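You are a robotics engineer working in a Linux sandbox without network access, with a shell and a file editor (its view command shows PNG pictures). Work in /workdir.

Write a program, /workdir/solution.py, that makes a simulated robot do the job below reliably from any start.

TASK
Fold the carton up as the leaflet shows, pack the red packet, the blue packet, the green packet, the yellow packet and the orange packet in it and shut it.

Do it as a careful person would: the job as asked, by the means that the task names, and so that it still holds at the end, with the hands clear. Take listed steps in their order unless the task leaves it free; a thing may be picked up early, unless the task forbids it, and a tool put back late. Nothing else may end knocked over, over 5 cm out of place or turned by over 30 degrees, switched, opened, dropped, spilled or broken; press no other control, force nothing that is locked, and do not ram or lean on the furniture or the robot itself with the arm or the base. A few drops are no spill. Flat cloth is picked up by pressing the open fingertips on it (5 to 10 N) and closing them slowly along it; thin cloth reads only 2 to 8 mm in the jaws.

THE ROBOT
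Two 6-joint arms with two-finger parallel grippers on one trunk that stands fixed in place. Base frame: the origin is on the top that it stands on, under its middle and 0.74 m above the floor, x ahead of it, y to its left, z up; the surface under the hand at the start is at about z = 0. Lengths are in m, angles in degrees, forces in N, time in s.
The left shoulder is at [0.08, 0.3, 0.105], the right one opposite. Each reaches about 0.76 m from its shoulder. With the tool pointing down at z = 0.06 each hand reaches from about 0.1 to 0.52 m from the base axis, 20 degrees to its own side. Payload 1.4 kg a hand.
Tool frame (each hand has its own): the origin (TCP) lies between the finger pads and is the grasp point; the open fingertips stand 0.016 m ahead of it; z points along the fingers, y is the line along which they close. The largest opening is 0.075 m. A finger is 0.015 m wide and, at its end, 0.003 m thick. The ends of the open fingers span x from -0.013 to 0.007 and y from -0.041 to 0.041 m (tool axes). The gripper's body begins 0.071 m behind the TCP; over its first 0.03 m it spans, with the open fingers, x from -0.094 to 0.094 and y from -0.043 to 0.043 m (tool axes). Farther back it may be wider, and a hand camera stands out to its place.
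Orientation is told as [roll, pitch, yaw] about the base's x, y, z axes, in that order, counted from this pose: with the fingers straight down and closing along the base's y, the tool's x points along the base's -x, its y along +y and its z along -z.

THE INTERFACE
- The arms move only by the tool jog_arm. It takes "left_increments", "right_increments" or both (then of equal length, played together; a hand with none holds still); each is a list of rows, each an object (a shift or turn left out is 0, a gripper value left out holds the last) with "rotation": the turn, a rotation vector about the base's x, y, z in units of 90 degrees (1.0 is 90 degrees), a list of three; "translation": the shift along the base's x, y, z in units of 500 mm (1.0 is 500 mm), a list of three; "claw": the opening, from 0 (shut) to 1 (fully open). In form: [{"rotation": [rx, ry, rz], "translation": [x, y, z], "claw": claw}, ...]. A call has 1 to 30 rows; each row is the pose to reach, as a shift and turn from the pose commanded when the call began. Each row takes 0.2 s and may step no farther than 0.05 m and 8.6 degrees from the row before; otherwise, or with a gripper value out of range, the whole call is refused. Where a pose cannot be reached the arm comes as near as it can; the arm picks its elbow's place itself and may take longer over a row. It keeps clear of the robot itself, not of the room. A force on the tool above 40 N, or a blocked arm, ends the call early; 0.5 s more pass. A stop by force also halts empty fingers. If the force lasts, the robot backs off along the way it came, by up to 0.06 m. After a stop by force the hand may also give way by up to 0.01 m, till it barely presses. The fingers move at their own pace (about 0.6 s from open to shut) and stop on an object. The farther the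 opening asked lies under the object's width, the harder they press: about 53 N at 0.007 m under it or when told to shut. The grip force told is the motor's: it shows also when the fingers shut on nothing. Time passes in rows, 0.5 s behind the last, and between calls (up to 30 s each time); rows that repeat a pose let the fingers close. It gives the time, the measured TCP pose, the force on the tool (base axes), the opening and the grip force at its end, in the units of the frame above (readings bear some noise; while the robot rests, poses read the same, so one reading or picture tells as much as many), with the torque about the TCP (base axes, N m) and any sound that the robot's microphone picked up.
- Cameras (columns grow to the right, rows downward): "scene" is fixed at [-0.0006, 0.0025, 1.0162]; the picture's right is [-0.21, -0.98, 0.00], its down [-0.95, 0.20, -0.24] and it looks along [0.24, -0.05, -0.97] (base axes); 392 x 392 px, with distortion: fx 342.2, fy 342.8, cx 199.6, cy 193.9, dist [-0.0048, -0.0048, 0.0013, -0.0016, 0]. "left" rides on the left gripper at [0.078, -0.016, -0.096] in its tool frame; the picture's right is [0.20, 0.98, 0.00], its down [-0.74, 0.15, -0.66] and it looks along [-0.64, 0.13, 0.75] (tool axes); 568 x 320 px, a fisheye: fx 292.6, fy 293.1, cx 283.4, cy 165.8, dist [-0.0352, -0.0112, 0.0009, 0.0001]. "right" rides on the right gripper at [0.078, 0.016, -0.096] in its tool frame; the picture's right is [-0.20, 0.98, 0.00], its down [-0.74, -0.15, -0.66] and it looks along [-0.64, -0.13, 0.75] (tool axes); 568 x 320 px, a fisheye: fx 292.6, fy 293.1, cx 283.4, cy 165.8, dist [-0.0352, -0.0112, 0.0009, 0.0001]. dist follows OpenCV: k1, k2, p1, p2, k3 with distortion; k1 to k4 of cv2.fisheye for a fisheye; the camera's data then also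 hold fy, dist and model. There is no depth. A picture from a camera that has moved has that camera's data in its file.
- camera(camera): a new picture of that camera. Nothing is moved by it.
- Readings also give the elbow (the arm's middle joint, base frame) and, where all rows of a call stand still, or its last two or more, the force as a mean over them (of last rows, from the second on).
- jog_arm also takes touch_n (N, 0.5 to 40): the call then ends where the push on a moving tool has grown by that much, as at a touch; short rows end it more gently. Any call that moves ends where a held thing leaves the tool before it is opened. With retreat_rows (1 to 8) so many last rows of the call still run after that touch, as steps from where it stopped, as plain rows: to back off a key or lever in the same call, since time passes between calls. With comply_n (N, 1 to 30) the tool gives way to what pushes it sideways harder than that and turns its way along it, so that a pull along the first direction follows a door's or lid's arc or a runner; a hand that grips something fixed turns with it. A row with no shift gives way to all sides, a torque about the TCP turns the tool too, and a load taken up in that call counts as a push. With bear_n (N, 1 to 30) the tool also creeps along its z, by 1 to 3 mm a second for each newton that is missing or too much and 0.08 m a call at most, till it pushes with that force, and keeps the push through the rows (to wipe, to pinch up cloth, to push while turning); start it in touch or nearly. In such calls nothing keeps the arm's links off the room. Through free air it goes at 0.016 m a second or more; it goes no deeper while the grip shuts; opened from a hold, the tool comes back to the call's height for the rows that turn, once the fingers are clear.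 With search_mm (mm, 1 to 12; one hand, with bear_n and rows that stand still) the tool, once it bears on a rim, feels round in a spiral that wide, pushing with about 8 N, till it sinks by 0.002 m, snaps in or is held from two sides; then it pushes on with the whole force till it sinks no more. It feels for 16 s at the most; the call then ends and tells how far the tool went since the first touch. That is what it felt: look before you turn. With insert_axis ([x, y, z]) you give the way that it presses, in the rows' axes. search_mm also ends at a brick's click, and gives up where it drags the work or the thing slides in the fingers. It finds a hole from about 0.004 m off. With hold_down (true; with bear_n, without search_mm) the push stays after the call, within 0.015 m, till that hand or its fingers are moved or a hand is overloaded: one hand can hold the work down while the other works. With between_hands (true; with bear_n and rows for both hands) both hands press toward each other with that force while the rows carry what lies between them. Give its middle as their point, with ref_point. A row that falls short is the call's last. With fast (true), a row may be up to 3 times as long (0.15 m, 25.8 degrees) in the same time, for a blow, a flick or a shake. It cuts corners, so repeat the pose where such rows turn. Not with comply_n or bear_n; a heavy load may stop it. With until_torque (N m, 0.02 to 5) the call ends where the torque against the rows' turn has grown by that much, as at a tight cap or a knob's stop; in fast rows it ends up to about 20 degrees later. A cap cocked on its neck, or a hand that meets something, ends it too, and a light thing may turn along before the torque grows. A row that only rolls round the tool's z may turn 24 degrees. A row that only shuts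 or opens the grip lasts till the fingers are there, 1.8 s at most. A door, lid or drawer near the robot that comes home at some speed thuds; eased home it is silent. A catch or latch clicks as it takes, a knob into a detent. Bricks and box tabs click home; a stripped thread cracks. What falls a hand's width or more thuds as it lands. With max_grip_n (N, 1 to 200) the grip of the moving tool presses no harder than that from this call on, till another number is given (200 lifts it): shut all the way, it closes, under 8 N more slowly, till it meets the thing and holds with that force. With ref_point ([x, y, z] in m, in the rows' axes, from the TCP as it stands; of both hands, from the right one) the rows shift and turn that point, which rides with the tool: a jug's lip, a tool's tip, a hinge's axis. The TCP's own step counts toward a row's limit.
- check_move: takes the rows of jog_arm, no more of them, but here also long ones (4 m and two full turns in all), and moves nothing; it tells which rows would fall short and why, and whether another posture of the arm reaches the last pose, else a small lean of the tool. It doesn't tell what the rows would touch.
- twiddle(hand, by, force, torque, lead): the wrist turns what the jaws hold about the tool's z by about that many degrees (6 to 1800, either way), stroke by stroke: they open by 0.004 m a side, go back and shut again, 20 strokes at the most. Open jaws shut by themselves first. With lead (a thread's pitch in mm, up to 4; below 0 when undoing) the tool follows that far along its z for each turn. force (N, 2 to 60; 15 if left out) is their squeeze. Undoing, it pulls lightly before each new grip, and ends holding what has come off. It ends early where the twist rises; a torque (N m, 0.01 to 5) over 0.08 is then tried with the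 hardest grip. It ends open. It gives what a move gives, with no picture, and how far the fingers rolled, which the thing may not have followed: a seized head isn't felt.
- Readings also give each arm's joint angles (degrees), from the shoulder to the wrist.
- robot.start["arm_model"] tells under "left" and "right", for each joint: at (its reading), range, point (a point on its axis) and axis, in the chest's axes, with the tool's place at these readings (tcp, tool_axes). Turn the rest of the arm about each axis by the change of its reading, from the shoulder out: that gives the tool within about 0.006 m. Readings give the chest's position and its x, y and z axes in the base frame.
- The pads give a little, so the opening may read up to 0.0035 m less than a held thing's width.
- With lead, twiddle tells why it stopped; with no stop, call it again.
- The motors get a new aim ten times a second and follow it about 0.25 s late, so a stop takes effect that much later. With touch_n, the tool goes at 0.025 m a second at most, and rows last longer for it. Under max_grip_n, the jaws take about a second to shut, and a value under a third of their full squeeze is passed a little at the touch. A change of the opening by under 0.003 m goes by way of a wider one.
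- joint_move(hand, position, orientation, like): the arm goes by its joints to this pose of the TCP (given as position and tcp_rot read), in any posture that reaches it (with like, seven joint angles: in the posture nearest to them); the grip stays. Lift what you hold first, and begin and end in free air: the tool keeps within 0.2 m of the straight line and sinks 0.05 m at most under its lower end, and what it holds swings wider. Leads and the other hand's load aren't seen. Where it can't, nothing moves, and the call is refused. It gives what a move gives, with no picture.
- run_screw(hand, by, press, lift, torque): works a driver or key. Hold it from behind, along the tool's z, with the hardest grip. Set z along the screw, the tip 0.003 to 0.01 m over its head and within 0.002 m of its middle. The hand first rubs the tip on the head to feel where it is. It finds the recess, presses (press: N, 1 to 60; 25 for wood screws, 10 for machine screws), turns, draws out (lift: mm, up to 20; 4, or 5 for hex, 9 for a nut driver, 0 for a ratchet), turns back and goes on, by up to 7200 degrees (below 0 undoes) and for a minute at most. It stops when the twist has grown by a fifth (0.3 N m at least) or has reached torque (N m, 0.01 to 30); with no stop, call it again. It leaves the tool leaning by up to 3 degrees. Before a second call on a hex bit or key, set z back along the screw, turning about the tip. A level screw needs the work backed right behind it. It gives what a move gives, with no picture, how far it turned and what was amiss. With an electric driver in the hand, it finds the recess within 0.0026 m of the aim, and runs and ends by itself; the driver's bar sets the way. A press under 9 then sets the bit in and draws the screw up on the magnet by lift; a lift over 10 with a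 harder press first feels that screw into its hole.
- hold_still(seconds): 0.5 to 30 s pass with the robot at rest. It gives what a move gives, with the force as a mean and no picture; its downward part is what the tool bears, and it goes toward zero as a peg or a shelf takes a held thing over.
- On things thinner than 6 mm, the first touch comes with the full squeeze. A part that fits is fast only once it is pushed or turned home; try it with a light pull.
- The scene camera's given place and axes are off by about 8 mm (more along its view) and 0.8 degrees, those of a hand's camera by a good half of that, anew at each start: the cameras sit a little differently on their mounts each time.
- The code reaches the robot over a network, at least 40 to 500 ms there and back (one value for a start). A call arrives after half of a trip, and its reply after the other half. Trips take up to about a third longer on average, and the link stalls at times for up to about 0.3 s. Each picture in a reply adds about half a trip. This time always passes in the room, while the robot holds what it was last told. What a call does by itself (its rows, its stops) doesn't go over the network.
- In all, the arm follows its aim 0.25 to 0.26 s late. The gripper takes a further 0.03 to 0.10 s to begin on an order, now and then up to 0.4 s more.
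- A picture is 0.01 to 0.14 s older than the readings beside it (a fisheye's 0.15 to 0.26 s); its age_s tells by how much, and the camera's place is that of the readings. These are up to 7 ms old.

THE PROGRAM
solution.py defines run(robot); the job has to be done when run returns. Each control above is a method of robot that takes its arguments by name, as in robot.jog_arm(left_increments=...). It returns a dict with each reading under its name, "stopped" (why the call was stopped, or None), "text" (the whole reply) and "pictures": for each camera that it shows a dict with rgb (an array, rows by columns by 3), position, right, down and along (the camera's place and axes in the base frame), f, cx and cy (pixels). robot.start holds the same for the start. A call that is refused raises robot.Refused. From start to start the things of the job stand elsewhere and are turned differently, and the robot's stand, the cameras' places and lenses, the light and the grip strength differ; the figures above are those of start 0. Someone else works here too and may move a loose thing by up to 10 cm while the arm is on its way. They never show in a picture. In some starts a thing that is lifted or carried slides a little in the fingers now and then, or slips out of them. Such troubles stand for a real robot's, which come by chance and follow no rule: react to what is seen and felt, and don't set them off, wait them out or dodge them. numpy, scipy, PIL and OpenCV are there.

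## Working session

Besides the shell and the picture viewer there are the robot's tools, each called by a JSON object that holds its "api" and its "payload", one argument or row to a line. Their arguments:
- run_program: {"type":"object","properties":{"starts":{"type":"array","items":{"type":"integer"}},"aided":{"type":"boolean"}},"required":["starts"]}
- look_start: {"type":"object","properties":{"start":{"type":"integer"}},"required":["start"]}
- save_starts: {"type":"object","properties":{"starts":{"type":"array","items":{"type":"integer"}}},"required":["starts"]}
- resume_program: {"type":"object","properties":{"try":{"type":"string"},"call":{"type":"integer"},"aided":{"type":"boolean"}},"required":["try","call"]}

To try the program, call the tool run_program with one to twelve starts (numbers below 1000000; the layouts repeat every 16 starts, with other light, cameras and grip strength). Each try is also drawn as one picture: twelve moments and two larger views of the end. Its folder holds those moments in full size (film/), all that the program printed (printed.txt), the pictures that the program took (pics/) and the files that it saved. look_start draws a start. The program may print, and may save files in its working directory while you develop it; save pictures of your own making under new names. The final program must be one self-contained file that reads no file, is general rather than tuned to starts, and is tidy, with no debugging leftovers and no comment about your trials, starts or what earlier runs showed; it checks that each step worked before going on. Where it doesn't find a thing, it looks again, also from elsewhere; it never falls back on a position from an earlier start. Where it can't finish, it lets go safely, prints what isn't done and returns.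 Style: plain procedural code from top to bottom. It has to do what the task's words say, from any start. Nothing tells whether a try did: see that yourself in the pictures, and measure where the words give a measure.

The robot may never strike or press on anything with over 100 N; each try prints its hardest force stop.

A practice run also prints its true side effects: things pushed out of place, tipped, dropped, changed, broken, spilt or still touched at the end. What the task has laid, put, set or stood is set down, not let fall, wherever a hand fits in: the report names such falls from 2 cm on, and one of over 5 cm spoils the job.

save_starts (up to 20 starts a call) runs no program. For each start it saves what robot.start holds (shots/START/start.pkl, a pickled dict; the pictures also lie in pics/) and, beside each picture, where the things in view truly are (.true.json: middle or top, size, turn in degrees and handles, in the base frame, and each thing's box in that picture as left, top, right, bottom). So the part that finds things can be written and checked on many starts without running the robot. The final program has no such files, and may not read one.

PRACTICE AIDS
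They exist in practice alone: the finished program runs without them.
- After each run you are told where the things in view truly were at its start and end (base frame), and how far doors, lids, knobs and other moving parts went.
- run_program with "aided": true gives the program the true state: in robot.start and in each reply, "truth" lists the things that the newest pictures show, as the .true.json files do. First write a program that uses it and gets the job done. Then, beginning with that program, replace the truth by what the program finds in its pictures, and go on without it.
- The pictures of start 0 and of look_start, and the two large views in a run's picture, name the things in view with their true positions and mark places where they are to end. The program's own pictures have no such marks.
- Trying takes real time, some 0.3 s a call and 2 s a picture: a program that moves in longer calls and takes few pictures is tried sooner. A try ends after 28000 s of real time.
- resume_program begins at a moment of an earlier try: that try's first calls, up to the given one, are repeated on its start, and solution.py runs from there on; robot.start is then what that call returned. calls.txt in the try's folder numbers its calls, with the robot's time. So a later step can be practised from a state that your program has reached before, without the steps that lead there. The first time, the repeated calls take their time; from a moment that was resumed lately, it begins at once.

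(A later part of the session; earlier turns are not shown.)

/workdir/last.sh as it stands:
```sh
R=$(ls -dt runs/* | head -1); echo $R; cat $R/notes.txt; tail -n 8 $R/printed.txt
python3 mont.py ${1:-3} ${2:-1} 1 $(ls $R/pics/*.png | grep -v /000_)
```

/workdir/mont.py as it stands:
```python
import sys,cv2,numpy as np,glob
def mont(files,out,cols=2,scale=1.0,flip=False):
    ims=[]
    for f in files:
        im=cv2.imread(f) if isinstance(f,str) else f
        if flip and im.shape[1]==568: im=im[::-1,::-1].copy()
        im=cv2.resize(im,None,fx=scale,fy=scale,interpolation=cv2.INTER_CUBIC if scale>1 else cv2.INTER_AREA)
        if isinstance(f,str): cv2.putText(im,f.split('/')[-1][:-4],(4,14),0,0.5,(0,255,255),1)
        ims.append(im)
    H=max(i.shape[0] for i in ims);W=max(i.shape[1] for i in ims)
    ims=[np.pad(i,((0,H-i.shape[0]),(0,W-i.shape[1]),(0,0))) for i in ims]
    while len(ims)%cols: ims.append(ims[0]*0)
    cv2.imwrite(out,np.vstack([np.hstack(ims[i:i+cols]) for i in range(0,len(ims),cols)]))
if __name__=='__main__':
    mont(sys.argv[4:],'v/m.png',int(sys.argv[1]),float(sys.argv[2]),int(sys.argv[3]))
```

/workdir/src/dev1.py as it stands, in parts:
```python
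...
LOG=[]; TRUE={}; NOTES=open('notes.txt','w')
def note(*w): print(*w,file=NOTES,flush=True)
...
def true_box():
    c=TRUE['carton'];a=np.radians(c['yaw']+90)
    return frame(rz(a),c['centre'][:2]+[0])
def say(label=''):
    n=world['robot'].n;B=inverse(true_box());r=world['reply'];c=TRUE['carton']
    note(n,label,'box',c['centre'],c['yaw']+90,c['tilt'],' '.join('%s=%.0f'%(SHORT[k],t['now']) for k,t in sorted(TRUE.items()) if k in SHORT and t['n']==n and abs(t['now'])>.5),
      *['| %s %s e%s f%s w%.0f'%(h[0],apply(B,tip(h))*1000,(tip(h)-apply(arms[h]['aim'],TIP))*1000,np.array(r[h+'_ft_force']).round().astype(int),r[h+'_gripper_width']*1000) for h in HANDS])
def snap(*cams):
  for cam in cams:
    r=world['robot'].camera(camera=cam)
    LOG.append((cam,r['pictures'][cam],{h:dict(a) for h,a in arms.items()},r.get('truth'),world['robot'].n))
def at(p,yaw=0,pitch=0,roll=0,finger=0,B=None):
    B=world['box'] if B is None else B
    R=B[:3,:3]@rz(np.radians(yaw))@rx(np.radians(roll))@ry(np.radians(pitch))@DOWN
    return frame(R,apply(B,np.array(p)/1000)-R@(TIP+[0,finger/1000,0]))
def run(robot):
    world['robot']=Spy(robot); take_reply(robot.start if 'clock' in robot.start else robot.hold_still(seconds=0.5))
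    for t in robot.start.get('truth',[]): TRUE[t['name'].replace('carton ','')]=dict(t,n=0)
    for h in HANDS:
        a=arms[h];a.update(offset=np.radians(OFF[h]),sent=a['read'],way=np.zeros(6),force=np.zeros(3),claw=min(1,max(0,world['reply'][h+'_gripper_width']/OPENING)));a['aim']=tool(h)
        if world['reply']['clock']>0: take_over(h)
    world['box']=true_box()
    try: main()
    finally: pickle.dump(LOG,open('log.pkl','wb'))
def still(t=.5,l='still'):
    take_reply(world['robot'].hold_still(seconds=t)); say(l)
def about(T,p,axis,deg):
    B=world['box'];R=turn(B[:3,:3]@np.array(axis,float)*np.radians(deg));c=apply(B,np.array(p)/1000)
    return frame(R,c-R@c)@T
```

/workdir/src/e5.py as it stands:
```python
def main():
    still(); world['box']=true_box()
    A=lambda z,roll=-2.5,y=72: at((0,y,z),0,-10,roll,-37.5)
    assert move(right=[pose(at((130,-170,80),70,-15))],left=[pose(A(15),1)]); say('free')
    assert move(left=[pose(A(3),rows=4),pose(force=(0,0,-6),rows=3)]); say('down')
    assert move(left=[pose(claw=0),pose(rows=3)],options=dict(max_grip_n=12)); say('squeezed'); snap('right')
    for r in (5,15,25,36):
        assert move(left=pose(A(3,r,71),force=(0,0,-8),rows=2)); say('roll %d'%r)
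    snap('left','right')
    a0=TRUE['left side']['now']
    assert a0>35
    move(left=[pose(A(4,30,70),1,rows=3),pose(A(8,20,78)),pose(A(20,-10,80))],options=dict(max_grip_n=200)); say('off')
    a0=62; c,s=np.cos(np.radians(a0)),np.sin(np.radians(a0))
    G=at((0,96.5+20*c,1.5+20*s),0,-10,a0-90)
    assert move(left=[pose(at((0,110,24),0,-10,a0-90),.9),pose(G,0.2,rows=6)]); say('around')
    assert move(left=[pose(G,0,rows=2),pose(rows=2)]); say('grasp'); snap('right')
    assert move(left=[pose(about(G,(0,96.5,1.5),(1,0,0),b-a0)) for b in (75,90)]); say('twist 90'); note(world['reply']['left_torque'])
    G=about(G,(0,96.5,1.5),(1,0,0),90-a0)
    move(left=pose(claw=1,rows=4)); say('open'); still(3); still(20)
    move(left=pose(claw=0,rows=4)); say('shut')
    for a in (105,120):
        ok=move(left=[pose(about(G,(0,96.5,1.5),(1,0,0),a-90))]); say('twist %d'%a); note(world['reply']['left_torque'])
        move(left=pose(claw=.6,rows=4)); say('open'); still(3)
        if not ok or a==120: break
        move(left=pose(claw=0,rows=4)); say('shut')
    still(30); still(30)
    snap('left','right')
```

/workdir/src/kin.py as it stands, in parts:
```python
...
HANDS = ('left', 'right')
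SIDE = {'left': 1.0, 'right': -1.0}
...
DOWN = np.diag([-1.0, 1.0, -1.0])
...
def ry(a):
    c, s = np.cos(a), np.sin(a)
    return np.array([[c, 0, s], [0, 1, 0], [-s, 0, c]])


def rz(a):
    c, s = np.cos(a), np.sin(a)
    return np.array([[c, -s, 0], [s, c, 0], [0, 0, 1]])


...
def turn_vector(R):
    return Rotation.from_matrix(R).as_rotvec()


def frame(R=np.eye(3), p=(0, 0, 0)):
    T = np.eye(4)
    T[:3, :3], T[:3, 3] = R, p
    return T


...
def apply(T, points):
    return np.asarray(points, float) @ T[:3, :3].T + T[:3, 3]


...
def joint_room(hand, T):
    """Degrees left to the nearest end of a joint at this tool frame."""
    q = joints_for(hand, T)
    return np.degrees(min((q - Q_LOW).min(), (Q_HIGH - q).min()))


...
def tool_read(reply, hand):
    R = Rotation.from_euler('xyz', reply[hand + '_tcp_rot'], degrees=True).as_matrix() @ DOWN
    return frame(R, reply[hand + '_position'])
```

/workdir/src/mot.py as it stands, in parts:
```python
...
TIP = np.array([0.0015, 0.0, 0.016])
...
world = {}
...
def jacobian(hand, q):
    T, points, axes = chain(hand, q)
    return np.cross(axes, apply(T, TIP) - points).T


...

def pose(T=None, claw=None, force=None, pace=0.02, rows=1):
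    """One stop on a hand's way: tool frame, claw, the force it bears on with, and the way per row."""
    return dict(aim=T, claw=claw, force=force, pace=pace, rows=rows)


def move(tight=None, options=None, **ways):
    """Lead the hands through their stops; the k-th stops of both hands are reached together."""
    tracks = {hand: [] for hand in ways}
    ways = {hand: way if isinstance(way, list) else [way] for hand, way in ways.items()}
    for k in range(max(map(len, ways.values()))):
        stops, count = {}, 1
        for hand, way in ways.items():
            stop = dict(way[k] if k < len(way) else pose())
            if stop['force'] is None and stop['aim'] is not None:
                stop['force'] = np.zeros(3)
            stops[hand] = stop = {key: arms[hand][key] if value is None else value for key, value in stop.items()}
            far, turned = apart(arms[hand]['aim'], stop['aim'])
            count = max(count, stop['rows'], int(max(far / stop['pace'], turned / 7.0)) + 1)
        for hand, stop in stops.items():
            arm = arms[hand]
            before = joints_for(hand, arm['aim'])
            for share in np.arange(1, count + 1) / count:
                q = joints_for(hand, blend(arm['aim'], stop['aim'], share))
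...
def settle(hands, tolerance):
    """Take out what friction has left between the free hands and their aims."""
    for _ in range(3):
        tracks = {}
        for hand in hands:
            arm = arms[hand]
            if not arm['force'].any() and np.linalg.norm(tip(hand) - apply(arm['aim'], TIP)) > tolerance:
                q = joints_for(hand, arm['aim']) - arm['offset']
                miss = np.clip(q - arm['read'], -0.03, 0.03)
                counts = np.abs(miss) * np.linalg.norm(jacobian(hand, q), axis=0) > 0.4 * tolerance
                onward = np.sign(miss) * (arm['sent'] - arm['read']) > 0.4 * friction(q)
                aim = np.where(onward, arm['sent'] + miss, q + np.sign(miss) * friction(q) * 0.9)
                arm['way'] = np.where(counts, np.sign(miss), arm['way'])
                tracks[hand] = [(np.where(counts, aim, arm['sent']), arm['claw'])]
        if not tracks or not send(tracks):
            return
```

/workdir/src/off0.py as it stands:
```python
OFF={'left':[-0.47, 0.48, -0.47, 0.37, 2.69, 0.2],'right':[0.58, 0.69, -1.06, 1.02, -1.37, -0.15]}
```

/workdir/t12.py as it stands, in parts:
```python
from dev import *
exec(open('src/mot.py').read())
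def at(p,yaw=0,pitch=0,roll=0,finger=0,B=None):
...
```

```bash
cd /workdir && python3 - <<'EOF'
s=open('src/mot.py').read()
s=s.replace("    return np.cross(axes, apply(T, TIP) - points).T","    return np.hstack([np.cross(axes, apply(T, TIP) - points), axes]).T")
s=s.replace("force=np.zeros(3)","force=np.zeros(6)").replace("stop['force'] = np.zeros(3)","stop['force'] = np.zeros(6)")
s=s.replace("def pose(T=None, claw=None, force=None, pace=0.02, rows=1):","def pose(T=None, claw=None, force=None, pace=0.02, rows=1, torque=(0, 0, 0)):")
s=s.replace("return dict(aim=T, claw=claw, force=force,","return dict(aim=T, claw=claw, force=None if force is None else np.r_[force, torque],")
s=s.replace("np.linalg.norm(jacobian(hand, q), axis=0)","np.linalg.norm(jacobian(hand, q)[:3], axis=0)")
open('src/mot.py','w').write(s)
s=open('src/dev1.py').read()
s=s.replace("force=np.zeros(3)","force=np.zeros(6)")
open('src/dev1.py','w').write(s)
s=open('src/e5.py').read()
a=s.index("    assert move(left=[pose(A(3),rows=4)"); b=s.index("    snap('left','right')")
s=s[:a]+'''    def P(T,n,m,**k):
        f=np.array([0,0,-n]); return pose(T,force=f,torque=np.cross(T[:3,1]*-.034,f)+world['box'][:3,0]*m,**k)
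    assert move(left=[pose(A(3),rows=4),P(A(3),12,0,rows=3)]); say('down'); note(world['reply']['left_torque'])
    assert move(left=[pose(claw=0),pose(rows=3)],options=dict(max_grip_n=14)); say('squeezed'); snap('left')
    still(1)
    for r in (2,8,15,25,36):
        assert move(left=P(A(3,r,71),12,min(.15,.012*(r+3)),rows=2)); say('roll %d'%r); note(world['reply']['left_torque'])
        assert world['reply']['left_gripper_width']>.04
'''+s[b:]
open('src/e5.py','w').write(s)
EOF
cat src/kin.py src/mot.py src/dev1.py src/off0.py src/e5.py > solution.py
```

```text
(no output)
```

{"api": "resume_program", "payload": {
  "try": "007_start0",
  "call": 7,
  "aided": true
}}

```text
start 0: the program crashed; ended at 37 s after 11 calls; force stops 0; side effects: spares box is still touched; picture: runs/016_start0/film.png
truly, at the start (base frame, m): carton middle [0.17, -0.045, 0.002], turned -119.0 degrees; red packet middle [0.272, 0.208, 0.019], turned 167.0 degrees; carton inside top [0.172, -0.046, 0.003], turned -119.0 degrees; blue packet middle [0.343, 0.248, 0.018], turned 167.0 degrees; green packet middle [0.297, 0.315, 0.019], turned 167.0 degrees; yellow packet middle [0.265, -0.42, 0.018], turned 93.0 degrees; orange packet middle [0.343, -0.375, 0.018], turned 93.0 degrees; left order board middle [0.314, 0.255, 0.005], turned 77.0 degrees; carton lid flap middle [0.391, -0.169, 0.002], turned to 0.0 degrees (shut 90.0, open 0.0); right order board middle [0.304, -0.398, 0.005], turned 3.0 degrees; carton right lid wing middle [0.271, -0.226, 0.002], turned to 0.0 degrees (shut 90.0, open 0.0); carton lid middle [0.322, -0.13, 0.002], turned to -0.0 degrees (shut 90.0, open 0.0); carton right back ear middle [0.19, -0.192, 0.002], turned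 to 0.0 degrees (shut 90.0, open 0.0); carton back wall middle [0.248, -0.089, 0.002], turned to -0.0 degrees (shut 90.0, open 0.0); carton left lid wing middle [0.377, -0.036, 0.002], turned to 0.0 degrees (shut 90.0, open 0.0); orange t-shirt middle [0.411, 0.579, 0.035], its own corners (two of the hem, then the upper outer ends) [[0.383, 0.545, 0.006], [0.394, 0.603, 0.005], [0.379, 0.665, 0.005], [0.448, 0.531, 0.005]], the middle of its top edge [0.427, 0.635, 0.026], 20% lying open
truly, at the end (base frame, m): carton middle [0.215, -0.037, 0.002], turned -99.0 degrees; red packet middle [0.272, 0.208, 0.019], turned 167.0 degrees; carton inside top [0.216, -0.037, 0.003], turned -99.0 degrees; blue packet middle [0.343, 0.248, 0.018], turned 167.0 degrees; green packet middle [0.297, 0.315, 0.019], turned 167.0 degrees; orange packet middle [0.343, -0.375, 0.018], turned 93.0 degrees; carton left side middle [0.233, 0.081, 0.002], turned to 0.3 degrees (shut 90.0, open 0.0); carton left front ear middle [0.143, 0.095, 0.002], turned to 0.1 degrees (shut 90.0, open 0.0); carton left back ear middle [0.321, 0.067, 0.002], turned to 0.3 degrees (shut 90.0, open 0.0); carton right back ear middle [0.283, -0.168, 0.002], turned to 0.2 degrees (shut 90.0, open 0.0); carton right lid wing middle [0.371, -0.172, 0.002], turned to 0.0 degrees (shut 90.0, open 0.0); carton front wall middle [0.126, -0.023, 0.002], turned to 0.0 degrees (shut 90.0, open 0.0); carton back wall middle [0.303, -0.051, 0.002], turned to 0.0 degrees (shut 90.0, open 0.0); carton wall top middle [0.101, -0.019, 0.002], turned to -0.0 degrees (shut 90.0, open 0.0); carton right side middle [0.196, -0.155, 0.002], turned to 0.0 degrees (shut 90.0, open 0.0); carton inner wall middle [0.076, -0.015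, 0.002], turned to -0.0 degrees (shut 90.0, open 0.0)
truly, parts that move: carton lid flap turns from 90 (shut) to 0 (open) degrees: 0 at the start, 0 to 0 on the way, 0 at the end; carton right lid wing turns from 90 (shut) to 0 (open) degrees: 0 at the start, 0 to 0 on the way, 0 at the end; carton lid turns from 90 (shut) to 0 (open) degrees: -0 at the start, -0 to -0 on the way, -0 at the end; carton right back ear turns from 90 (shut) to 0 (open) degrees: 0 at the start, 0 to 0.2 on the way, 0.2 at the end; carton back wall turns from 90 (shut) to 0 (open) degrees: -0 at the start, -0 to 0.1 on the way, 0 at the end; carton left lid wing turns from 90 (shut) to 0 (open) degrees: 0 at the start, 0 to 0 on the way, 0 at the end; carton left side turns from 90 (shut) to 0 (open) degrees: 0 at the start, 0 to 15.4 on the way, 0.3 at the end; carton right side turns from 90 (shut) to 0 (open) degrees: 0 at the start, 0 to 0 on the way, 0 at the end
Traceback (most recent call last):
  File "solution.py", line 297, in run
    try: main()
         ~~~~^^
  File "solution.py", line 316, in main
    assert world['reply']['left_gripper_width']>.04
           ^^^^^^^^^^^^^^^^^^^^^^^^^^^^^^^^^^^^^^^^
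AssertionError
```

```bash
cd /workdir && sh last.sh 3 1 2>&1 | cut -d'|' -f1,2
```

```text
runs/016_start0
3 still box [0.214, -0.042, 0.002] -9.0 0  | l [ -9.7 116.4  44.5] e[ 0.  -0.1 -0. ] f[0 0 0] w0 
4 free box [0.214, -0.042, 0.002] -9.0 0  | l [ -1.9 110.1  12.1] e[-1.7  0.9 -1.3] f[-4  2 -1] w75 
5 down box [0.214, -0.042, 0.002] -9.0 0  | l [ -0.9 110.3   2.4] e[-0.7  0.9  1. ] f[ 0 -4 19] w75 
[0.5, 0.04, -0.04]
6 squeezed box [0.214, -0.039, 0.002] -9.0 0  | l [ -0.4 108.    2.1] e[-0.7  1.6  0.7] f[-1 -1 20] w67 
8 still box [0.214, -0.039, 0.002] -9.0 0  | l [ -0.5 108.1   2.1] e[-0.7  1.7  0.7] f[-2 -2 20] w67 
9 roll 2 box [0.214, -0.039, 0.002] -9.0 0 LS=8 | l [ -1.6 108.9   5.7] e[-1.5  3.6  1.4] f[-1  3 17] w62 
[-0.57, 0.12, 0.02]
10 roll 8 box [0.214, -0.039, 0.002] -9.0 0 LS=15 | l [ -2.  111.2   8.3] e[-1.5  6.3  0. ] f[ 0  4 13] w55 
[-0.5, 0.17, -0.04]
11 roll 15 box [0.214, -0.038, 0.002] -9.0 0  | l [ -1.5 108.9   9.1] e[-1.2  5.9 -3.6] f[-1  2 11] w33 
[-0.18, 0.04, -0.07]
  File "solution.py", line 297, in run
    try: main()
         ~~~~^^
  File "solution.py", line 316, in main
    assert world['reply']['left_gripper_width']>.04
           ^^^^^^^^^^^^^^^^^^^^^^^^^^^^^^^^^^^^^^^^
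AssertionError
```

```bash
cd /workdir && python3 - <<'EOF'
s=open('src/e5.py').read()
s=s.replace("f=np.array([0,0,-n]); return","f=np.array([0,0,-n])-world['box'][:3,1]*3*(m>0); return")
s=s.replace("P(A(3),12,0,rows=3)","P(A(3),18,0,rows=4)").replace("max_grip_n=14","max_grip_n=10").replace("P(A(3,r,71),12,","P(A(3,r,71),24,").replace("    still(1)\n","").replace("; snap('left')\n","\n")
open('src/e5.py','w').write(s)
EOF
cat src/kin.py src/mot.py src/dev1.py src/off0.py src/e5.py > solution.py
```

```text
(no output)
```

{"api": "resume_program", "payload": {
  "try": "007_start0",
  "call": 7,
  "aided": true
}}

```text
start 0: the program crashed; ended at 39 s after 13 calls; force stops 0; side effects: spares box is still touched; picture: runs/017_start0/film.png
truly, at the start (base frame, m): carton middle [0.17, -0.045, 0.002], turned -119.0 degrees; red packet middle [0.272, 0.208, 0.019], turned 167.0 degrees; carton inside top [0.172, -0.046, 0.003], turned -119.0 degrees; blue packet middle [0.343, 0.248, 0.018], turned 167.0 degrees; green packet middle [0.297, 0.315, 0.019], turned 167.0 degrees; yellow packet middle [0.265, -0.42, 0.018], turned 93.0 degrees; orange packet middle [0.343, -0.375, 0.018], turned 93.0 degrees; left order board middle [0.314, 0.255, 0.005], turned 77.0 degrees; carton lid flap middle [0.391, -0.169, 0.002], turned to 0.0 degrees (shut 90.0, open 0.0); right order board middle [0.304, -0.398, 0.005], turned 3.0 degrees; carton right lid wing middle [0.271, -0.226, 0.002], turned to 0.0 degrees (shut 90.0, open 0.0); carton lid middle [0.322, -0.13, 0.002], turned to -0.0 degrees (shut 90.0, open 0.0); carton right back ear middle [0.19, -0.192, 0.002], turned to 0.0 degrees (shut 90.0, open 0.0); carton back wall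 middle [0.248, -0.089, 0.002], turned to -0.0 degrees (shut 90.0, open 0.0); carton left lid wing middle [0.377, -0.036, 0.002], turned to 0.0 degrees (shut 90.0, open 0.0); orange t-shirt middle [0.411, 0.579, 0.035], its own corners (two of the hem, then the upper outer ends) [[0.383, 0.545, 0.006], [0.394, 0.603, 0.005], [0.379, 0.665, 0.005], [0.448, 0.531, 0.005]], the middle of its top edge [0.427, 0.635, 0.026], 20% lying open
truly, at the end (base frame, m): carton middle [0.215, -0.038, 0.002], turned -99.0 degrees; red packet middle [0.272, 0.208, 0.019], turned 167.0 degrees; carton inside top [0.217, -0.038, 0.003], turned -99.0 degrees; blue packet middle [0.343, 0.248, 0.018], turned 167.0 degrees; green packet middle [0.297, 0.315, 0.019], turned 167.0 degrees; orange packet middle [0.343, -0.375, 0.018], turned 93.0 degrees; carton left side middle [0.233, 0.079, 0.009], turned to 18.4 degrees (shut 90.0, open 0.0); carton left front ear middle [0.143, 0.093, 0.009], turned to 0.1 degrees (shut 90.0, open 0.0); carton left back ear middle [0.321, 0.065, 0.009], turned to 0.3 degrees (shut 90.0, open 0.0); carton front wall middle [0.127, -0.024, 0.002], turned to 0.1 degrees (shut 90.0, open 0.0); carton right back ear middle [0.285, -0.169, 0.002], turned to 0.2 degrees (shut 90.0, open 0.0); carton back wall middle [0.304, -0.051, 0.002], turned to 0.1 degrees (shut 90.0, open 0.0); carton right lid wing middle [0.373, -0.172, 0.002], turned to 0.0 degrees (shut 90.0, open 0.0); carton wall top middle [0.101, -0.02, 0.002], turned to -0.0 degrees (shut 90.0, open 0.0); carton inner wall middle [0.076, -0.016, 0.002], turned to -0.0 degrees (shut 90.0, open 0.0); carton right side middle [0.197, -0.155, 0.002], turned to 0.0 degrees (shut 90.0, open 0.0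)
truly, parts that move: carton lid flap turns from 90 (shut) to 0 (open) degrees: 0 at the start, 0 to 0 on the way, 0 at the end; carton right lid wing turns from 90 (shut) to 0 (open) degrees: 0 at the start, 0 to 0 on the way, 0 at the end; carton lid turns from 90 (shut) to 0 (open) degrees: -0 at the start, -0 to -0 on the way, -0 at the end; carton right back ear turns from 90 (shut) to 0 (open) degrees: 0 at the start, 0 to 0.2 on the way, 0.2 at the end; carton back wall turns from 90 (shut) to 0 (open) degrees: -0 at the start, -0 to 0.1 on the way, 0.1 at the end; carton left lid wing turns from 90 (shut) to 0 (open) degrees: 0 at the start, 0 to 0 on the way, 0 at the end; carton left side turns from 90 (shut) to 0 (open) degrees: 0 at the start, 0 to 41.4 on the way, 18.4 at the end; carton right side turns from 90 (shut) to 0 (open) degrees: 0 at the start, 0 to 0 on the way, 0 at the end
Traceback (most recent call last):
  File "solution.py", line 297, in run
    try: main()
         ~~~~^^
  File "solution.py", line 318, in main
    assert a0>35
           ^^^^^
AssertionError
```

```bash
cd /workdir && sh last.sh 3 1 2>&1 | cut -d'|' -f1,2
```

```text
runs/017_start0
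3 still box [0.214, -0.042, 0.002] -9.0 0  | l [ -9.6 116.5  44.5] e[ 0.1  0.  -0. ] f[0 0 0] w0 
4 free box [0.214, -0.042, 0.002] -9.0 0  | l [ -0.4 109.6  12.2] e[-0.3  0.2 -1.2] f[-3  2 -1] w75 
5 down box [0.214, -0.042, 0.002] -9.0 0  | l [ -3.  112.1   0.4] e[-2.6  3.1 -1. ] f[-1 -5 25] w75 
[0.2, 0.04, -0.06]
6 squeezed box [0.215, -0.038, 0.002] -9.0 0  | l [ -3.5 108.6   0. ] e[-2.6  3.7 -1.3] f[-1 -2 26] w68 
7 roll 2 box [0.215, -0.038, 0.002] -9.0 0 LS=6 | l [ -3.7 105.4   1.4] e[-3.2  1.5 -2.9] f[ 0  5 22] w67 
[-0.86, 0.19, -0.04]
8 roll 8 box [0.215, -0.039, 0.002] -9.0 0 LS=15 | l [ -3.8 104.7   5.8] e[-3.3  0.2 -2.4] f[-1  5 23] w67 
[-0.96, 0.16, -0.03]
9 roll 15 box [0.215, -0.039, 0.002] -9.0 0 LS=26 | l [ -3.4 102.5  10.6] e[-3.1 -1.1 -2.1] f[ 0  5 24] w65 
[-0.76, 0.19, -0.01]
10 roll 25 box [0.215, -0.039, 0.002] -9.0 0 LS=41 | l [-4.1 98.4 15.5] e[-4.1 -2.9 -3.3] f[ 0  5 23] w62 
[-0.57, 0.14, 0.01]
11 roll 36 box [0.215, -0.038, 0.002] -9.0 0 LS=18 | l [-4.2 87.2 14.6] e[ -5.4  -9.3 -10.5] f[-2  2 21] w44 
[-0.1, 0.25, 0.0]
  File "solution.py", line 297, in run
    try: main()
         ~~~~^^
  File "solution.py", line 318, in main
    assert a0>35
           ^^^^^
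AssertionError
```

```bash
cd /workdir && cat > src/e5.py <<'EOF'
def main():
    still(); world['box']=true_box()
    A=lambda z,roll=-1,y=72: at((0,y,z),0,-10,roll,-37.5)
    def P(T,n,m,**k):
        f=np.array([0,0,-n])-world['box'][:3,1]*2*(m>0); return pose(T,force=f,torque=np.cross(T[:3,1]*-.030,f)+world['box'][:3,0]*m,**k)
    assert move(left=[pose(A(15,25,68),1,rows=3),pose(A(30,0))]); say('free')
    for k,y in enumerate((72,68)):
        assert move(left=[pose(A(12,-1,y)),pose(A(3,-1,y),rows=3),P(A(3,-1,y),14,0,rows=3),pose(claw=0),pose(rows=3)],options=dict(max_grip_n=10)); say('squeezed')
        for r in (12,24,34):
            assert move(left=P(A(3,r,y-2),20,.15,rows=2)); say('roll %d'%r)
        assert move(left=[pose(A(6,20,y),1,rows=3),pose(A(20,0,y))]); say('free'); still(3)
    a0=75; c,s=np.cos(np.radians(a0)),np.sin(np.radians(a0))
    G=at((0,96.5+15*c,1.5+15*s),0,-10,a0-90)
    assert move(left=[pose(G,0.2,rows=6)],options=dict(max_grip_n=200)); say('around')
    assert move(left=[pose(G,0,rows=2),pose(rows=2)]); say('grasp')
    for a in (90,108,124):
        ok=move(left=[pose(about(G,(0,96.5,1.5),(1,0,0),a-a0),force=(0,0,-3),torque=world['box'][:3,0]*.2)]); say('twist %d'%a); note(world['reply']['left_torque'])
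        move(left=pose(claw=1,rows=4)); say('open'); still(3)
        move(left=pose(claw=0,rows=4)); say('shut')
    still(30)
    move(left=[pose(claw=1,rows=4),pose(at((0,100,25),0,-10,0))]); say('open'); still(3); still(30)
    snap('left','right')
EOF
cat src/kin.py src/mot.py src/dev1.py src/off0.py src/e5.py > solution.py
```

```text
(no output)
```

{"api": "resume_program", "payload": {
  "try": "017_start0",
  "call": 18,
  "aided": true
}}

```text
start 0: the program crashed; ended at 58 s after 9 calls; force stops 1, the hardest at 40 N; side effects: spares box is still touched; spares box left side is still touched; picture: runs/018_start0/film.png
truly, at the start (base frame, m): carton middle [0.17, -0.045, 0.002], turned -119.0 degrees; red packet middle [0.272, 0.208, 0.019], turned 167.0 degrees; carton inside top [0.172, -0.046, 0.003], turned -119.0 degrees; blue packet middle [0.343, 0.248, 0.018], turned 167.0 degrees; green packet middle [0.297, 0.315, 0.019], turned 167.0 degrees; yellow packet middle [0.265, -0.42, 0.018], turned 93.0 degrees; orange packet middle [0.343, -0.375, 0.018], turned 93.0 degrees; left order board middle [0.314, 0.255, 0.005], turned 77.0 degrees; carton lid flap middle [0.391, -0.169, 0.002], turned to 0.0 degrees (shut 90.0, open 0.0); right order board middle [0.304, -0.398, 0.005], turned 3.0 degrees; carton right lid wing middle [0.271, -0.226, 0.002], turned to 0.0 degrees (shut 90.0, open 0.0); carton lid middle [0.322, -0.13, 0.002], turned to -0.0 degrees (shut 90.0, open 0.0); carton right back ear middle [0.19, -0.192, 0.002], turned to 0.0 degrees (shut 90.0, open 0.0); carton back wall middle [0.248, -0.089, 0.002], turned to -0.0 degrees (shut 90.0, open 0.0); carton left lid wing middle [0.377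, -0.036, 0.002], turned to 0.0 degrees (shut 90.0, open 0.0); orange t-shirt middle [0.411, 0.579, 0.035], its own corners (two of the hem, then the upper outer ends) [[0.383, 0.545, 0.006], [0.394, 0.603, 0.005], [0.379, 0.665, 0.005], [0.448, 0.531, 0.005]], the middle of its top edge [0.427, 0.635, 0.026], 20% lying open
truly, at the end (base frame, m): carton middle [0.213, -0.048, 0.002], turned -98.0 degrees; red packet middle [0.272, 0.208, 0.019], turned 167.0 degrees; carton inside top [0.215, -0.049, 0.003], turned -98.0 degrees; blue packet middle [0.343, 0.248, 0.018], turned 167.0 degrees; green packet middle [0.297, 0.315, 0.019], turned 167.0 degrees; yellow packet middle [0.265, -0.42, 0.018], turned 93.0 degrees; orange packet middle [0.343, -0.375, 0.018], turned 93.0 degrees; carton left side middle [0.229, 0.06, 0.02], turned to 55.1 degrees (shut 90.0, open 0.0); carton left back ear middle [0.317, 0.047, 0.02], turned to 0.3 degrees (shut 90.0, open 0.0); carton left front ear middle [0.138, 0.073, 0.02], turned to 0.1 degrees (shut 90.0, open 0.0); carton right back ear middle [0.284, -0.179, 0.002], turned to 0.3 degrees (shut 90.0, open 0.0); carton right lid wing middle [0.371, -0.182, 0.002], turned to 0.0 degrees (shut 90.0, open 0.0); carton front wall middle [0.125, -0.035, 0.002], turned to 0.2 degrees (shut 90.0, open 0.0); carton back wall middle [0.302, -0.062, 0.002], turned to 0.1 degrees (shut 90.0, open 0.0); carton wall top middle [0.099, -0.032, 0.002], turned to -0.0 degrees (shut 90.0, open 0.0); carton right side middle [0.196, -0.166, 0.002], turned to 0.1 degrees (shut 90.0, open 0.0)
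truly, parts that move: carton lid flap turns from 90 (shut) to 0 (open) degrees: 0 at the start, 0 to 0 on the way, 0 at the end; carton right lid wing turns from 90 (shut) to 0 (open) degrees: 0 at the start, 0 to 0 on the way, 0 at the end; carton lid turns from 90 (shut) to 0 (open) degrees: -0 at the start, -0 to -0 on the way, -0 at the end; carton right back ear turns from 90 (shut) to 0 (open) degrees: 0 at the start, 0 to 0.3 on the way, 0.3 at the end; carton back wall turns from 90 (shut) to 0 (open) degrees: -0 at the start, -0 to 0.2 on the way, 0.1 at the end; carton left lid wing turns from 90 (shut) to 0 (open) degrees: 0 at the start, 0 to 0 on the way, 0 at the end; carton left side turns from 90 (shut) to 0 (open) degrees: 0 at the start, 0 to 55.4 on the way, 55.1 at the end; carton right side turns from 90 (shut) to 0 (open) degrees: 0 at the start, 0 to 0.1 on the way, 0.1 at the end
Traceback (most recent call last):
  File "solution.py", line 297, in run
    try: main()
         ~~~~^^
  File "solution.py", line 314, in main
    assert move(left=P(A(3,r,y-2),20,.15,rows=2)); say('roll %d'%r)
           ~~~~^^^^^^^^^^^^^^^^^^^^^^^^^^^^^^^^^^
AssertionError
```

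```bash
cd /workdir && sh last.sh 3 1 2>&1 | cut -d'|' -f1,2
```

```text
runs/018_start0
3 still box [0.215, -0.038, 0.002] -9.0 0 LS=18 | l [-3.  85.4 14.3] e[0.2 0.4 0.1] f[0 1 0] w0 
4 free box [0.214, -0.04, 0.002] -8.0 0 LS=18 | l [  3.1 112.1  29.8] e[ 0.6  0.4 -0.2] f[ 1 -5  0] w75 
5 squeezed box [0.214, -0.039, 0.002] -9.0 0 LS=18 | l [ -0.2 108.3   2.1] e[-1.4 -2.2 -0.2] f[ 0  0 19] w62 
6 roll 12 box [0.214, -0.039, 0.002] -9.0 0 LS=39 | l [ -1.4 103.5   9.3] e[-2.8 -3.9 -1.5] f[ 0  4 19] w60 
7 roll 24 box [0.214, -0.04, 0.001] -9.0 0 LS=55 | l [ -1.8 100.7  14.4] e[-3.3 -5.2 -3.9] f[ 0  2 21] w53 
   ! 8 jog_arm stops so far: 1, the hardest at 40 N
   ! 8 jog_arm stopped in row 3 (left hand): the force on the tool passed its limit at 40 N (the readings are from after the stop); the commanded pose is now the measured one
   ! 9 joint_move stops so far: 1, the hardest at 40 N
  File "solution.py", line 297, in run
    try: main()
         ~~~~^^
  File "solution.py", line 314, in main
    assert move(left=P(A(3,r,y-2),20,.15,rows=2)); say('roll %d'%r)
           ~~~~^^^^^^^^^^^^^^^^^^^^^^^^^^^^^^^^^^
AssertionError
ls: cannot access 'runs/018_start0/pics/*.png': No such file or directory
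Traceback (most recent call last):
  File "/workdir/mont.py", line 15, in <module>
    mont(sys.argv[4:],'v/m.png',int(sys.argv[1]),float(sys.argv[2]),int(sys.argv[3]))
    ~~~~^^^^^^^^^^^^^^^^^^^^^^^^^^^^^^^^^^^^^^^^^^^^^^^^^^^^^^^^^^^^^^^^^^^^^^^^^^^^^
  File "/workdir/mont.py", line 10, in mont
    H=max(i.shape[0] for i in ims);W=max(i.shape[1] for i in ims)
ValueError: max() iterable argument is empty
```

```bash
cd /workdir && python3 - <<'EOF'
s=open('src/e5.py').read()
s=s.replace("enumerate((72,68))","enumerate((68,))").replace("(12,24,34)","(12,24,30)").replace("y-2),20,","y-2),10,").replace(",14,0,rows",",10,0,rows").replace("assert ","")
open('src/e5.py','w').write(s)
EOF
cat src/kin.py src/mot.py src/dev1.py src/off0.py src/e5.py > solution.py
cat > last.sh <<'EOF'
R=$(ls -dt runs/* | head -1); echo $R; cat $R/notes.txt
P=$(ls $R/pics/*.png 2>/dev/null | grep -v /000_)
[ -n "$P" ] && python3 mont.py ${1:-3} ${2:-1} 1 $P
EOF
```

```text
(no output)
```

{"api": "resume_program", "payload": {
  "try": "018_start0",
  "call": 25,
  "aided": true
}}

```text
start 0: the program ran to its end; ended at 192 s after 30 calls; force stops 0; side effects: none; picture: runs/019_start0/film.png
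truly, at the start (base frame, m): carton middle [0.17, -0.045, 0.002], turned -119.0 degrees; red packet middle [0.272, 0.208, 0.019], turned 167.0 degrees; carton inside top [0.172, -0.046, 0.003], turned -119.0 degrees; blue packet middle [0.343, 0.248, 0.018], turned 167.0 degrees; green packet middle [0.297, 0.315, 0.019], turned 167.0 degrees; yellow packet middle [0.265, -0.42, 0.018], turned 93.0 degrees; orange packet middle [0.343, -0.375, 0.018], turned 93.0 degrees; left order board middle [0.314, 0.255, 0.005], turned 77.0 degrees; carton lid flap middle [0.391, -0.169, 0.002], turned to 0.0 degrees (shut 90.0, open 0.0); right order board middle [0.304, -0.398, 0.005], turned 3.0 degrees; carton right lid wing middle [0.271, -0.226, 0.002], turned to 0.0 degrees (shut 90.0, open 0.0); carton lid middle [0.322, -0.13, 0.002], turned to -0.0 degrees (shut 90.0, open 0.0); carton right back ear middle [0.19, -0.192, 0.002], turned to 0.0 degrees (shut 90.0, open 0.0); carton back wall middle [0.248, -0.089, 0.002], turned to -0.0 degrees (shut 90.0, open 0.0); carton left lid wing middle [0.377, -0.036, 0.002], turned to 0.0 degrees (shut 90.0, open 0.0); orange t-shirt middle [0.411, 0.579, 0.035], its own corners (two of the hem, then the upper outer ends) [[0.383, 0.545, 0.006], [0.394, 0.603, 0.005], [0.379, 0.665, 0.005], [0.448, 0.531, 0.005]], the middle of its top edge [0.427, 0.635, 0.026], 20% lying open
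truly, at the end (base frame, m): carton middle [0.215, -0.109, 0.002], turned -93.0 degrees; red packet middle [0.272, 0.208, 0.019], turned 167.0 degrees; carton inside top [0.217, -0.109, 0.003], turned -93.0 degrees; blue packet middle [0.343, 0.248, 0.018], turned 167.0 degrees; green packet middle [0.297, 0.315, 0.019], turned 167.0 degrees; orange packet middle [0.343, -0.375, 0.018], turned 93.0 degrees; carton left side middle [0.221, 0.009, 0.007], turned to 14.2 degrees (shut 90.0, open 0.0); carton right back ear middle [0.297, -0.233, 0.002], turned to 0.2 degrees (shut 90.0, open 0.0); carton left back ear middle [0.31, 0.004, 0.007], turned to 0.5 degrees (shut 90.0, open 0.0); carton left front ear middle [0.13, 0.014, 0.007], turned to 0.2 degrees (shut 90.0, open 0.0); carton right lid wing middle [0.385, -0.227, 0.002], turned to 0.1 degrees (shut 90.0, open 0.0); carton right side middle [0.209, -0.228, 0.002], turned to 0.1 degrees (shut 90.0, open 0.0); carton back wall middle [0.304, -0.114, 0.002], turned to -0.0 degrees (shut 90.0, open 0.0); carton lid middle [0.388, -0.118, 0.002], turned to 0.0 degrees (shut 90.0, open 0.0); carton left lid wing middle [0.397, -0.01, 0.002], turned to 1.0 degrees (shut 90.0, open 0.0); carton front wall middle [0.126, -0.104, 0.002], turned to 0.4 degrees (shut 90.0, open 0.0)
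truly, parts that move: carton lid flap turns from 90 (shut) to 0 (open) degrees: 0 at the start, 0 to 0 on the way, 0 at the end; carton right lid wing turns from 90 (shut) to 0 (open) degrees: 0 at the start, 0 to 0.1 on the way, 0.1 at the end; carton lid turns from 90 (shut) to 0 (open) degrees: -0 at the start, -0.1 to 0.3 on the way, 0 at the end; carton right back ear turns from 90 (shut) to 0 (open) degrees: 0 at the start, 0 to 0.2 on the way, 0.2 at the end; carton back wall turns from 90 (shut) to 0 (open) degrees: -0 at the start, -0 to 1.4 on the way, -0 at the end; carton left lid wing turns from 90 (shut) to 0 (open) degrees: 0 at the start, 0 to 1 on the way, 1 at the end; carton left side turns from 90 (shut) to 0 (open) degrees: 18.4 at the start, 5.4 to 59.6 on the way, 14.2 at the end; carton left front ear turns from 90 (shut) to 0 (open) degrees: 0.1 at the start, 0.1 to 0.2 on the way, 0.2 at the end
```

```bash
cd /workdir && sh last.sh 3 1 2>&1 | cut -d'|' -f1,2
```

```text
runs/019_start0
3 still box [0.213, -0.051, 0.002] -8.0 0 LS=25 | l [  0.5 115.   15.4] e[-0.1  0.1  0.1] f[ 1 -1  1] w0 
4 free box [0.213, -0.055, 0.002] -8.0 0 LS=25 | l [  0.2 114.4  30.3] e[0.8 0.8 0.3] f[ 2 -4  1] w75 
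5 squeezed box [0.213, -0.054, 0.002] -8.0 0 LS=25 | l [ -1.1 105.7   2.9] e[-1.1 -2.6  0.5] f[ 0 -1 15] w61 
6 roll 12 box [0.213, -0.058, 0.001] -8.0 0 LS=43 | l [ -1.9 107.6  10. ] e[-1.2 -1.9 -0.8] f[0 2 6] w49 
7 roll 24 box [0.213, -0.063, 0.002] -8.0 0 LS=48 | l [ -2.8 111.6  13.1] e[-1.2 -0.3 -5.2] f[0 5 8] w39 
8 roll 30 box [0.213, -0.064, 0.002] -8.0 0 LS=54 | l [ -3.5 111.1  14.8] e[-1.7  0.  -6.9] f[-1  7  7] w39 
9 free box [0.212, -0.067, 0.002] -7.0 0 LS=26 | l [  1.3 122.7  19.1] e[ 0.5  1.1 -0.9] f[ 2 -4  1] w75 
10 still box [0.212, -0.067, 0.002] -7.0 0 LS=26 | l [  1.4 121.6  19.1] e[ 0.5  0.  -0.9] f[ 1 -4  1] w75 
11 around box [0.209, -0.076, 0.002] -9.0 0 LS=29 | l [ -1.1 126.3  18.4] e[0.7 0.5 2.4] f[ 3 -3  1] w13 
12 grasp box [0.207, -0.08, 0.002] -10.0 0 LS=45 | l [ -0.4 123.2  29.3] e[ 1.  -7.  13.3] f[-1  2  7] w5 
13 twist 90 box [0.207, -0.084, 0.002] -10.0 0 LS=60 | l [ -0.9 115.   34.1] e[ -0.4 -15.2  17.6] f[-2  4 12] w5 
[-0.41, 0.14, -0.14]
14 open box [0.208, -0.089, 0.002] -10.0 0 LS=22 | l [ -2.8 134.8  15.8] e[ 2.3 -0.3 -0.7] f[ 1 -1  2] w75 
15 still box [0.208, -0.089, 0.002] -10.0 0 LS=22 | l [ -3.1 135.2  15.4] e[ 1.9  0.1 -1.1] f[0 0 1] w75 
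16 shut box [0.207, -0.082, 0.002] -11.0 0 LS=32 | l [ -3.6 129.4  22.7] e[1.7 1.2 6.2] f[0 1 7] w8 
17 twist 108 box [0.207, -0.082, 0.002] -11.0 0 LS=48 | l [ -4.6 122.6  30.3] e[ 0.1 -0.7 14.6] f[-1  4 10] w8 
[-0.38, 0.0, -0.07]
18 open box [0.207, -0.082, 0.002] -11.0 0 LS=21 | l [ -4.5 128.4  18.3] e[1.3 4.9 2.6] f[ 2 -1  6] w75 
19 still box [0.207, -0.082, 0.002] -11.0 0 LS=21 | l [ -4.5 128.4  18.3] e[1.3 4.9 2.6] f[2 0 4] w75 
20 shut box [0.207, -0.081, 0.002] -11.0 0 LS=20 | l [ -3.2 125.4  16.5] e[2.  2.8 0.7] f[0 1 2] w0 
21 twist 124 box [0.209, -0.085, 0.003] -10.0 1 LS=10 | l [ -4.5 125.2  10.1] e[ 1.   2.8 -3.8] f[-1  5  1] w0 
[-0.07, 0.01, 0.0]
22 open box [0.211, -0.094, 0.011] -8.0 5 B=1 F=1 LW=1 LS=5 | l [ -3.7 153.2  29.2] e[ 3.4 22.  15.2] f[0 5 5] w74 
23 still box [0.211, -0.094, 0.011] -8.0 5 B=1 F=1 LW=1 LS=5 | l [ -3.7 153.3  29.2] e[ 3.4 22.  15.2] f[-1  4  6] w74 
24 shut box [0.212, -0.091, 0.002] -8.0 0 LS=15 | l [ -1.9 135.1  18.3] e[3.7 6.8 4.4] f[-1  2  0] w0 
25 still box [0.212, -0.091, 0.002] -8.0 0 LS=15 | l [ -2.5 134.5  17.1] e[3.  6.2 3.2] f[0 1 0] w0 
26 open box [0.215, -0.109, 0.002] -3.0 0 LW=1 LS=14 | l [  4.9 155.5  26.2] e[ 1.2 -2.   1.2] f[ 2 -3  0] w75 
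27 still box [0.215, -0.109, 0.002] -3.0 0 LW=1 LS=14 | l [  5.  155.6  26. ] e[ 1.3 -1.9  1. ] f[ 2 -4  0] w75 
28 still box [0.215, -0.109, 0.002] -3.0 0 LW=1 LS=14 | l [  4.4 157.   25.4] e[ 0.7 -0.4  0.4] f[ 1 -3  0] w75 
```

```bash
cd /workdir && cat src/e2.py | head -40; grep -h -i -m6 "meet" runs/00[245]*/printed.txt | cut -c1-400; ls runs/004_start7/pics runs/005_start0/pics | grep png | tr '\n' ' '
```

```text
def main(robot):
    for rad,z,head in ((.13,.13,70),):
      for roll,c in [(0,1),(20,1),(110,1),(110,0),(65,0),(20,0),(-25,0),(-70,0),(-70,1)]:
        go(robot,left=polar('left',68,.2,.15,0,0,roll),claw={'left':c}); snap(robot,'scene')
    for roll,c in [(0,1),(-90,1),(-90,0),(90,0),(0,0)]:
        go(robot,left=polar('left',35,.25,.15,0,0,roll-20 if roll>-80 else -105),claw={'left':c}); snap(robot,'scene')
    T=polar('left',-50,.2,.1,0)
    go(robot,left=T)
    T=polar('left',-60,.3,.1,0)
    go(robot,left=T)
    for z in (.04,.03,.02,.01,0,-.01,-.02):
        r=go(robot,left=polar('left',-60,.3,z,0));print(r['left_position'],r['left_torque'])
    for rad in (.31,.32,.33,.35,.37,.35,.33,.31,.29):
        r=go(robot,left=polar('left',-60,rad,0,0));print(r['left_position'],r['left_torque'])
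    snap(robot,'left')
    for head in (-57,-54,-51,-45,-40,-35):
        r=go(robot,left=polar('left',head,.29,0,0));print(r['left_position'],r['left_torque'],[(t['centre'],t['yaw']) for t in r['truth'] if t['name']=='carton'])
    snap(robot,'left')
    go(robot,left=T)
000_left.png 000_right.png 000_scene.png 002_scene.png 004_scene.png 006_scene.png 008_scene.png 010_scene.png 012_scene.png 014_scene.png 016_scene.png 018_scene.png 020_scene.png 022_scene.png 024_scene.png 027_scene.png 029_scene.png 052_left.png 060_left.png 000_left.png 000_right.png 000_scene.png 
```

```bash
cd /workdir && cat > src/e6.py <<'EOF'
def main():
    robot=world['robot'].r
    rng=np.random.default_rng(int(abs(robot.start['left_position'][0])*1e4)+int(abs(robot.start['left_position'][2])*1e4)*7)
    S={h:tool_read(robot.start,h) for h in HANDS}
    def rows(h,Ts): return [{'translation':((T-S[h])[:3,3]/.5).tolist(),'rotation':(turn_vector(T[:3,:3]@S[h][:3,:3].T)/(np.pi/2)).tolist(),'claw':c} for T,c in Ts]
    def rand(h,p):
        s=SIDE[h]
        az=-s*rng.uniform(-40,170); lean=rng.uniform(-15,60)
        R=rz(np.radians(az))@ry(np.radians(-lean))@rz(np.radians(-az-s*rng.uniform(-50,150)))@DOWN
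        return frame(R,p)
    def shift(T,d): return frame(T[:3,:3],T[:3,3]+d)
    t0=time.time()
    while time.time()-t0<300:
        kind=rng.choice(3,p=(.25,.15,.6)); W={}
        if kind<2:
            h=HANDS[rng.integers(2)];s=SIDE[h]
            if kind==0:
                a=np.radians(rng.uniform(-85,60))*s;u=np.array([np.cos(a),np.sin(a),0]);p=np.array([.06,.3*s,rng.uniform(.02,.13)])+u*.34;d=-u*.007
            else:
                p=np.array([.26,rng.uniform(-.08,.1)*s,rng.uniform(.02,.15)]);d=np.array([-.008,0,0])
            T=rand(h,p);c=float(rng.integers(2));W[h]=[(shift(T,d*i),c) for i in range(30)]
            o=HANDS[h=='left'];W[o]=[(frame(rz(.5*SIDE[o])@DOWN,(.35,.45*SIDE[o],.1)),1.)]*30
        else:
            c0=np.array([rng.uniform(.18,.36),rng.uniform(-.08,.08),0])
            for h in HANDS:
                s=SIDE[h];T=rand(h,c0+(rng.uniform(-.07,.07),s*.16,rng.uniform(.02,.09)+(rng.random()<.15)*.08));c=float(rng.integers(2))
                W[h]=[(shift(T,np.array([0,-s*.0055*i,0])),c) for i in range(30)]
        if min(joint_room(h,W[h][i][0]) for h in HANDS for i in (0,8,16))<3: continue
        try: r=robot.check_move(**{h+'_increments':rows(h,W[h]) for h in HANDS})
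        except robot.Refused as e: note('refused',e); continue
        LOG.append((kind,W,r['text']))
    note(len(LOG))
EOF
cat src/kin.py src/mot.py src/dev1.py src/off0.py src/e6.py | sed "s/    world\['box'\]=true_box()$//" > solution.py
```

```text
(no output)
```

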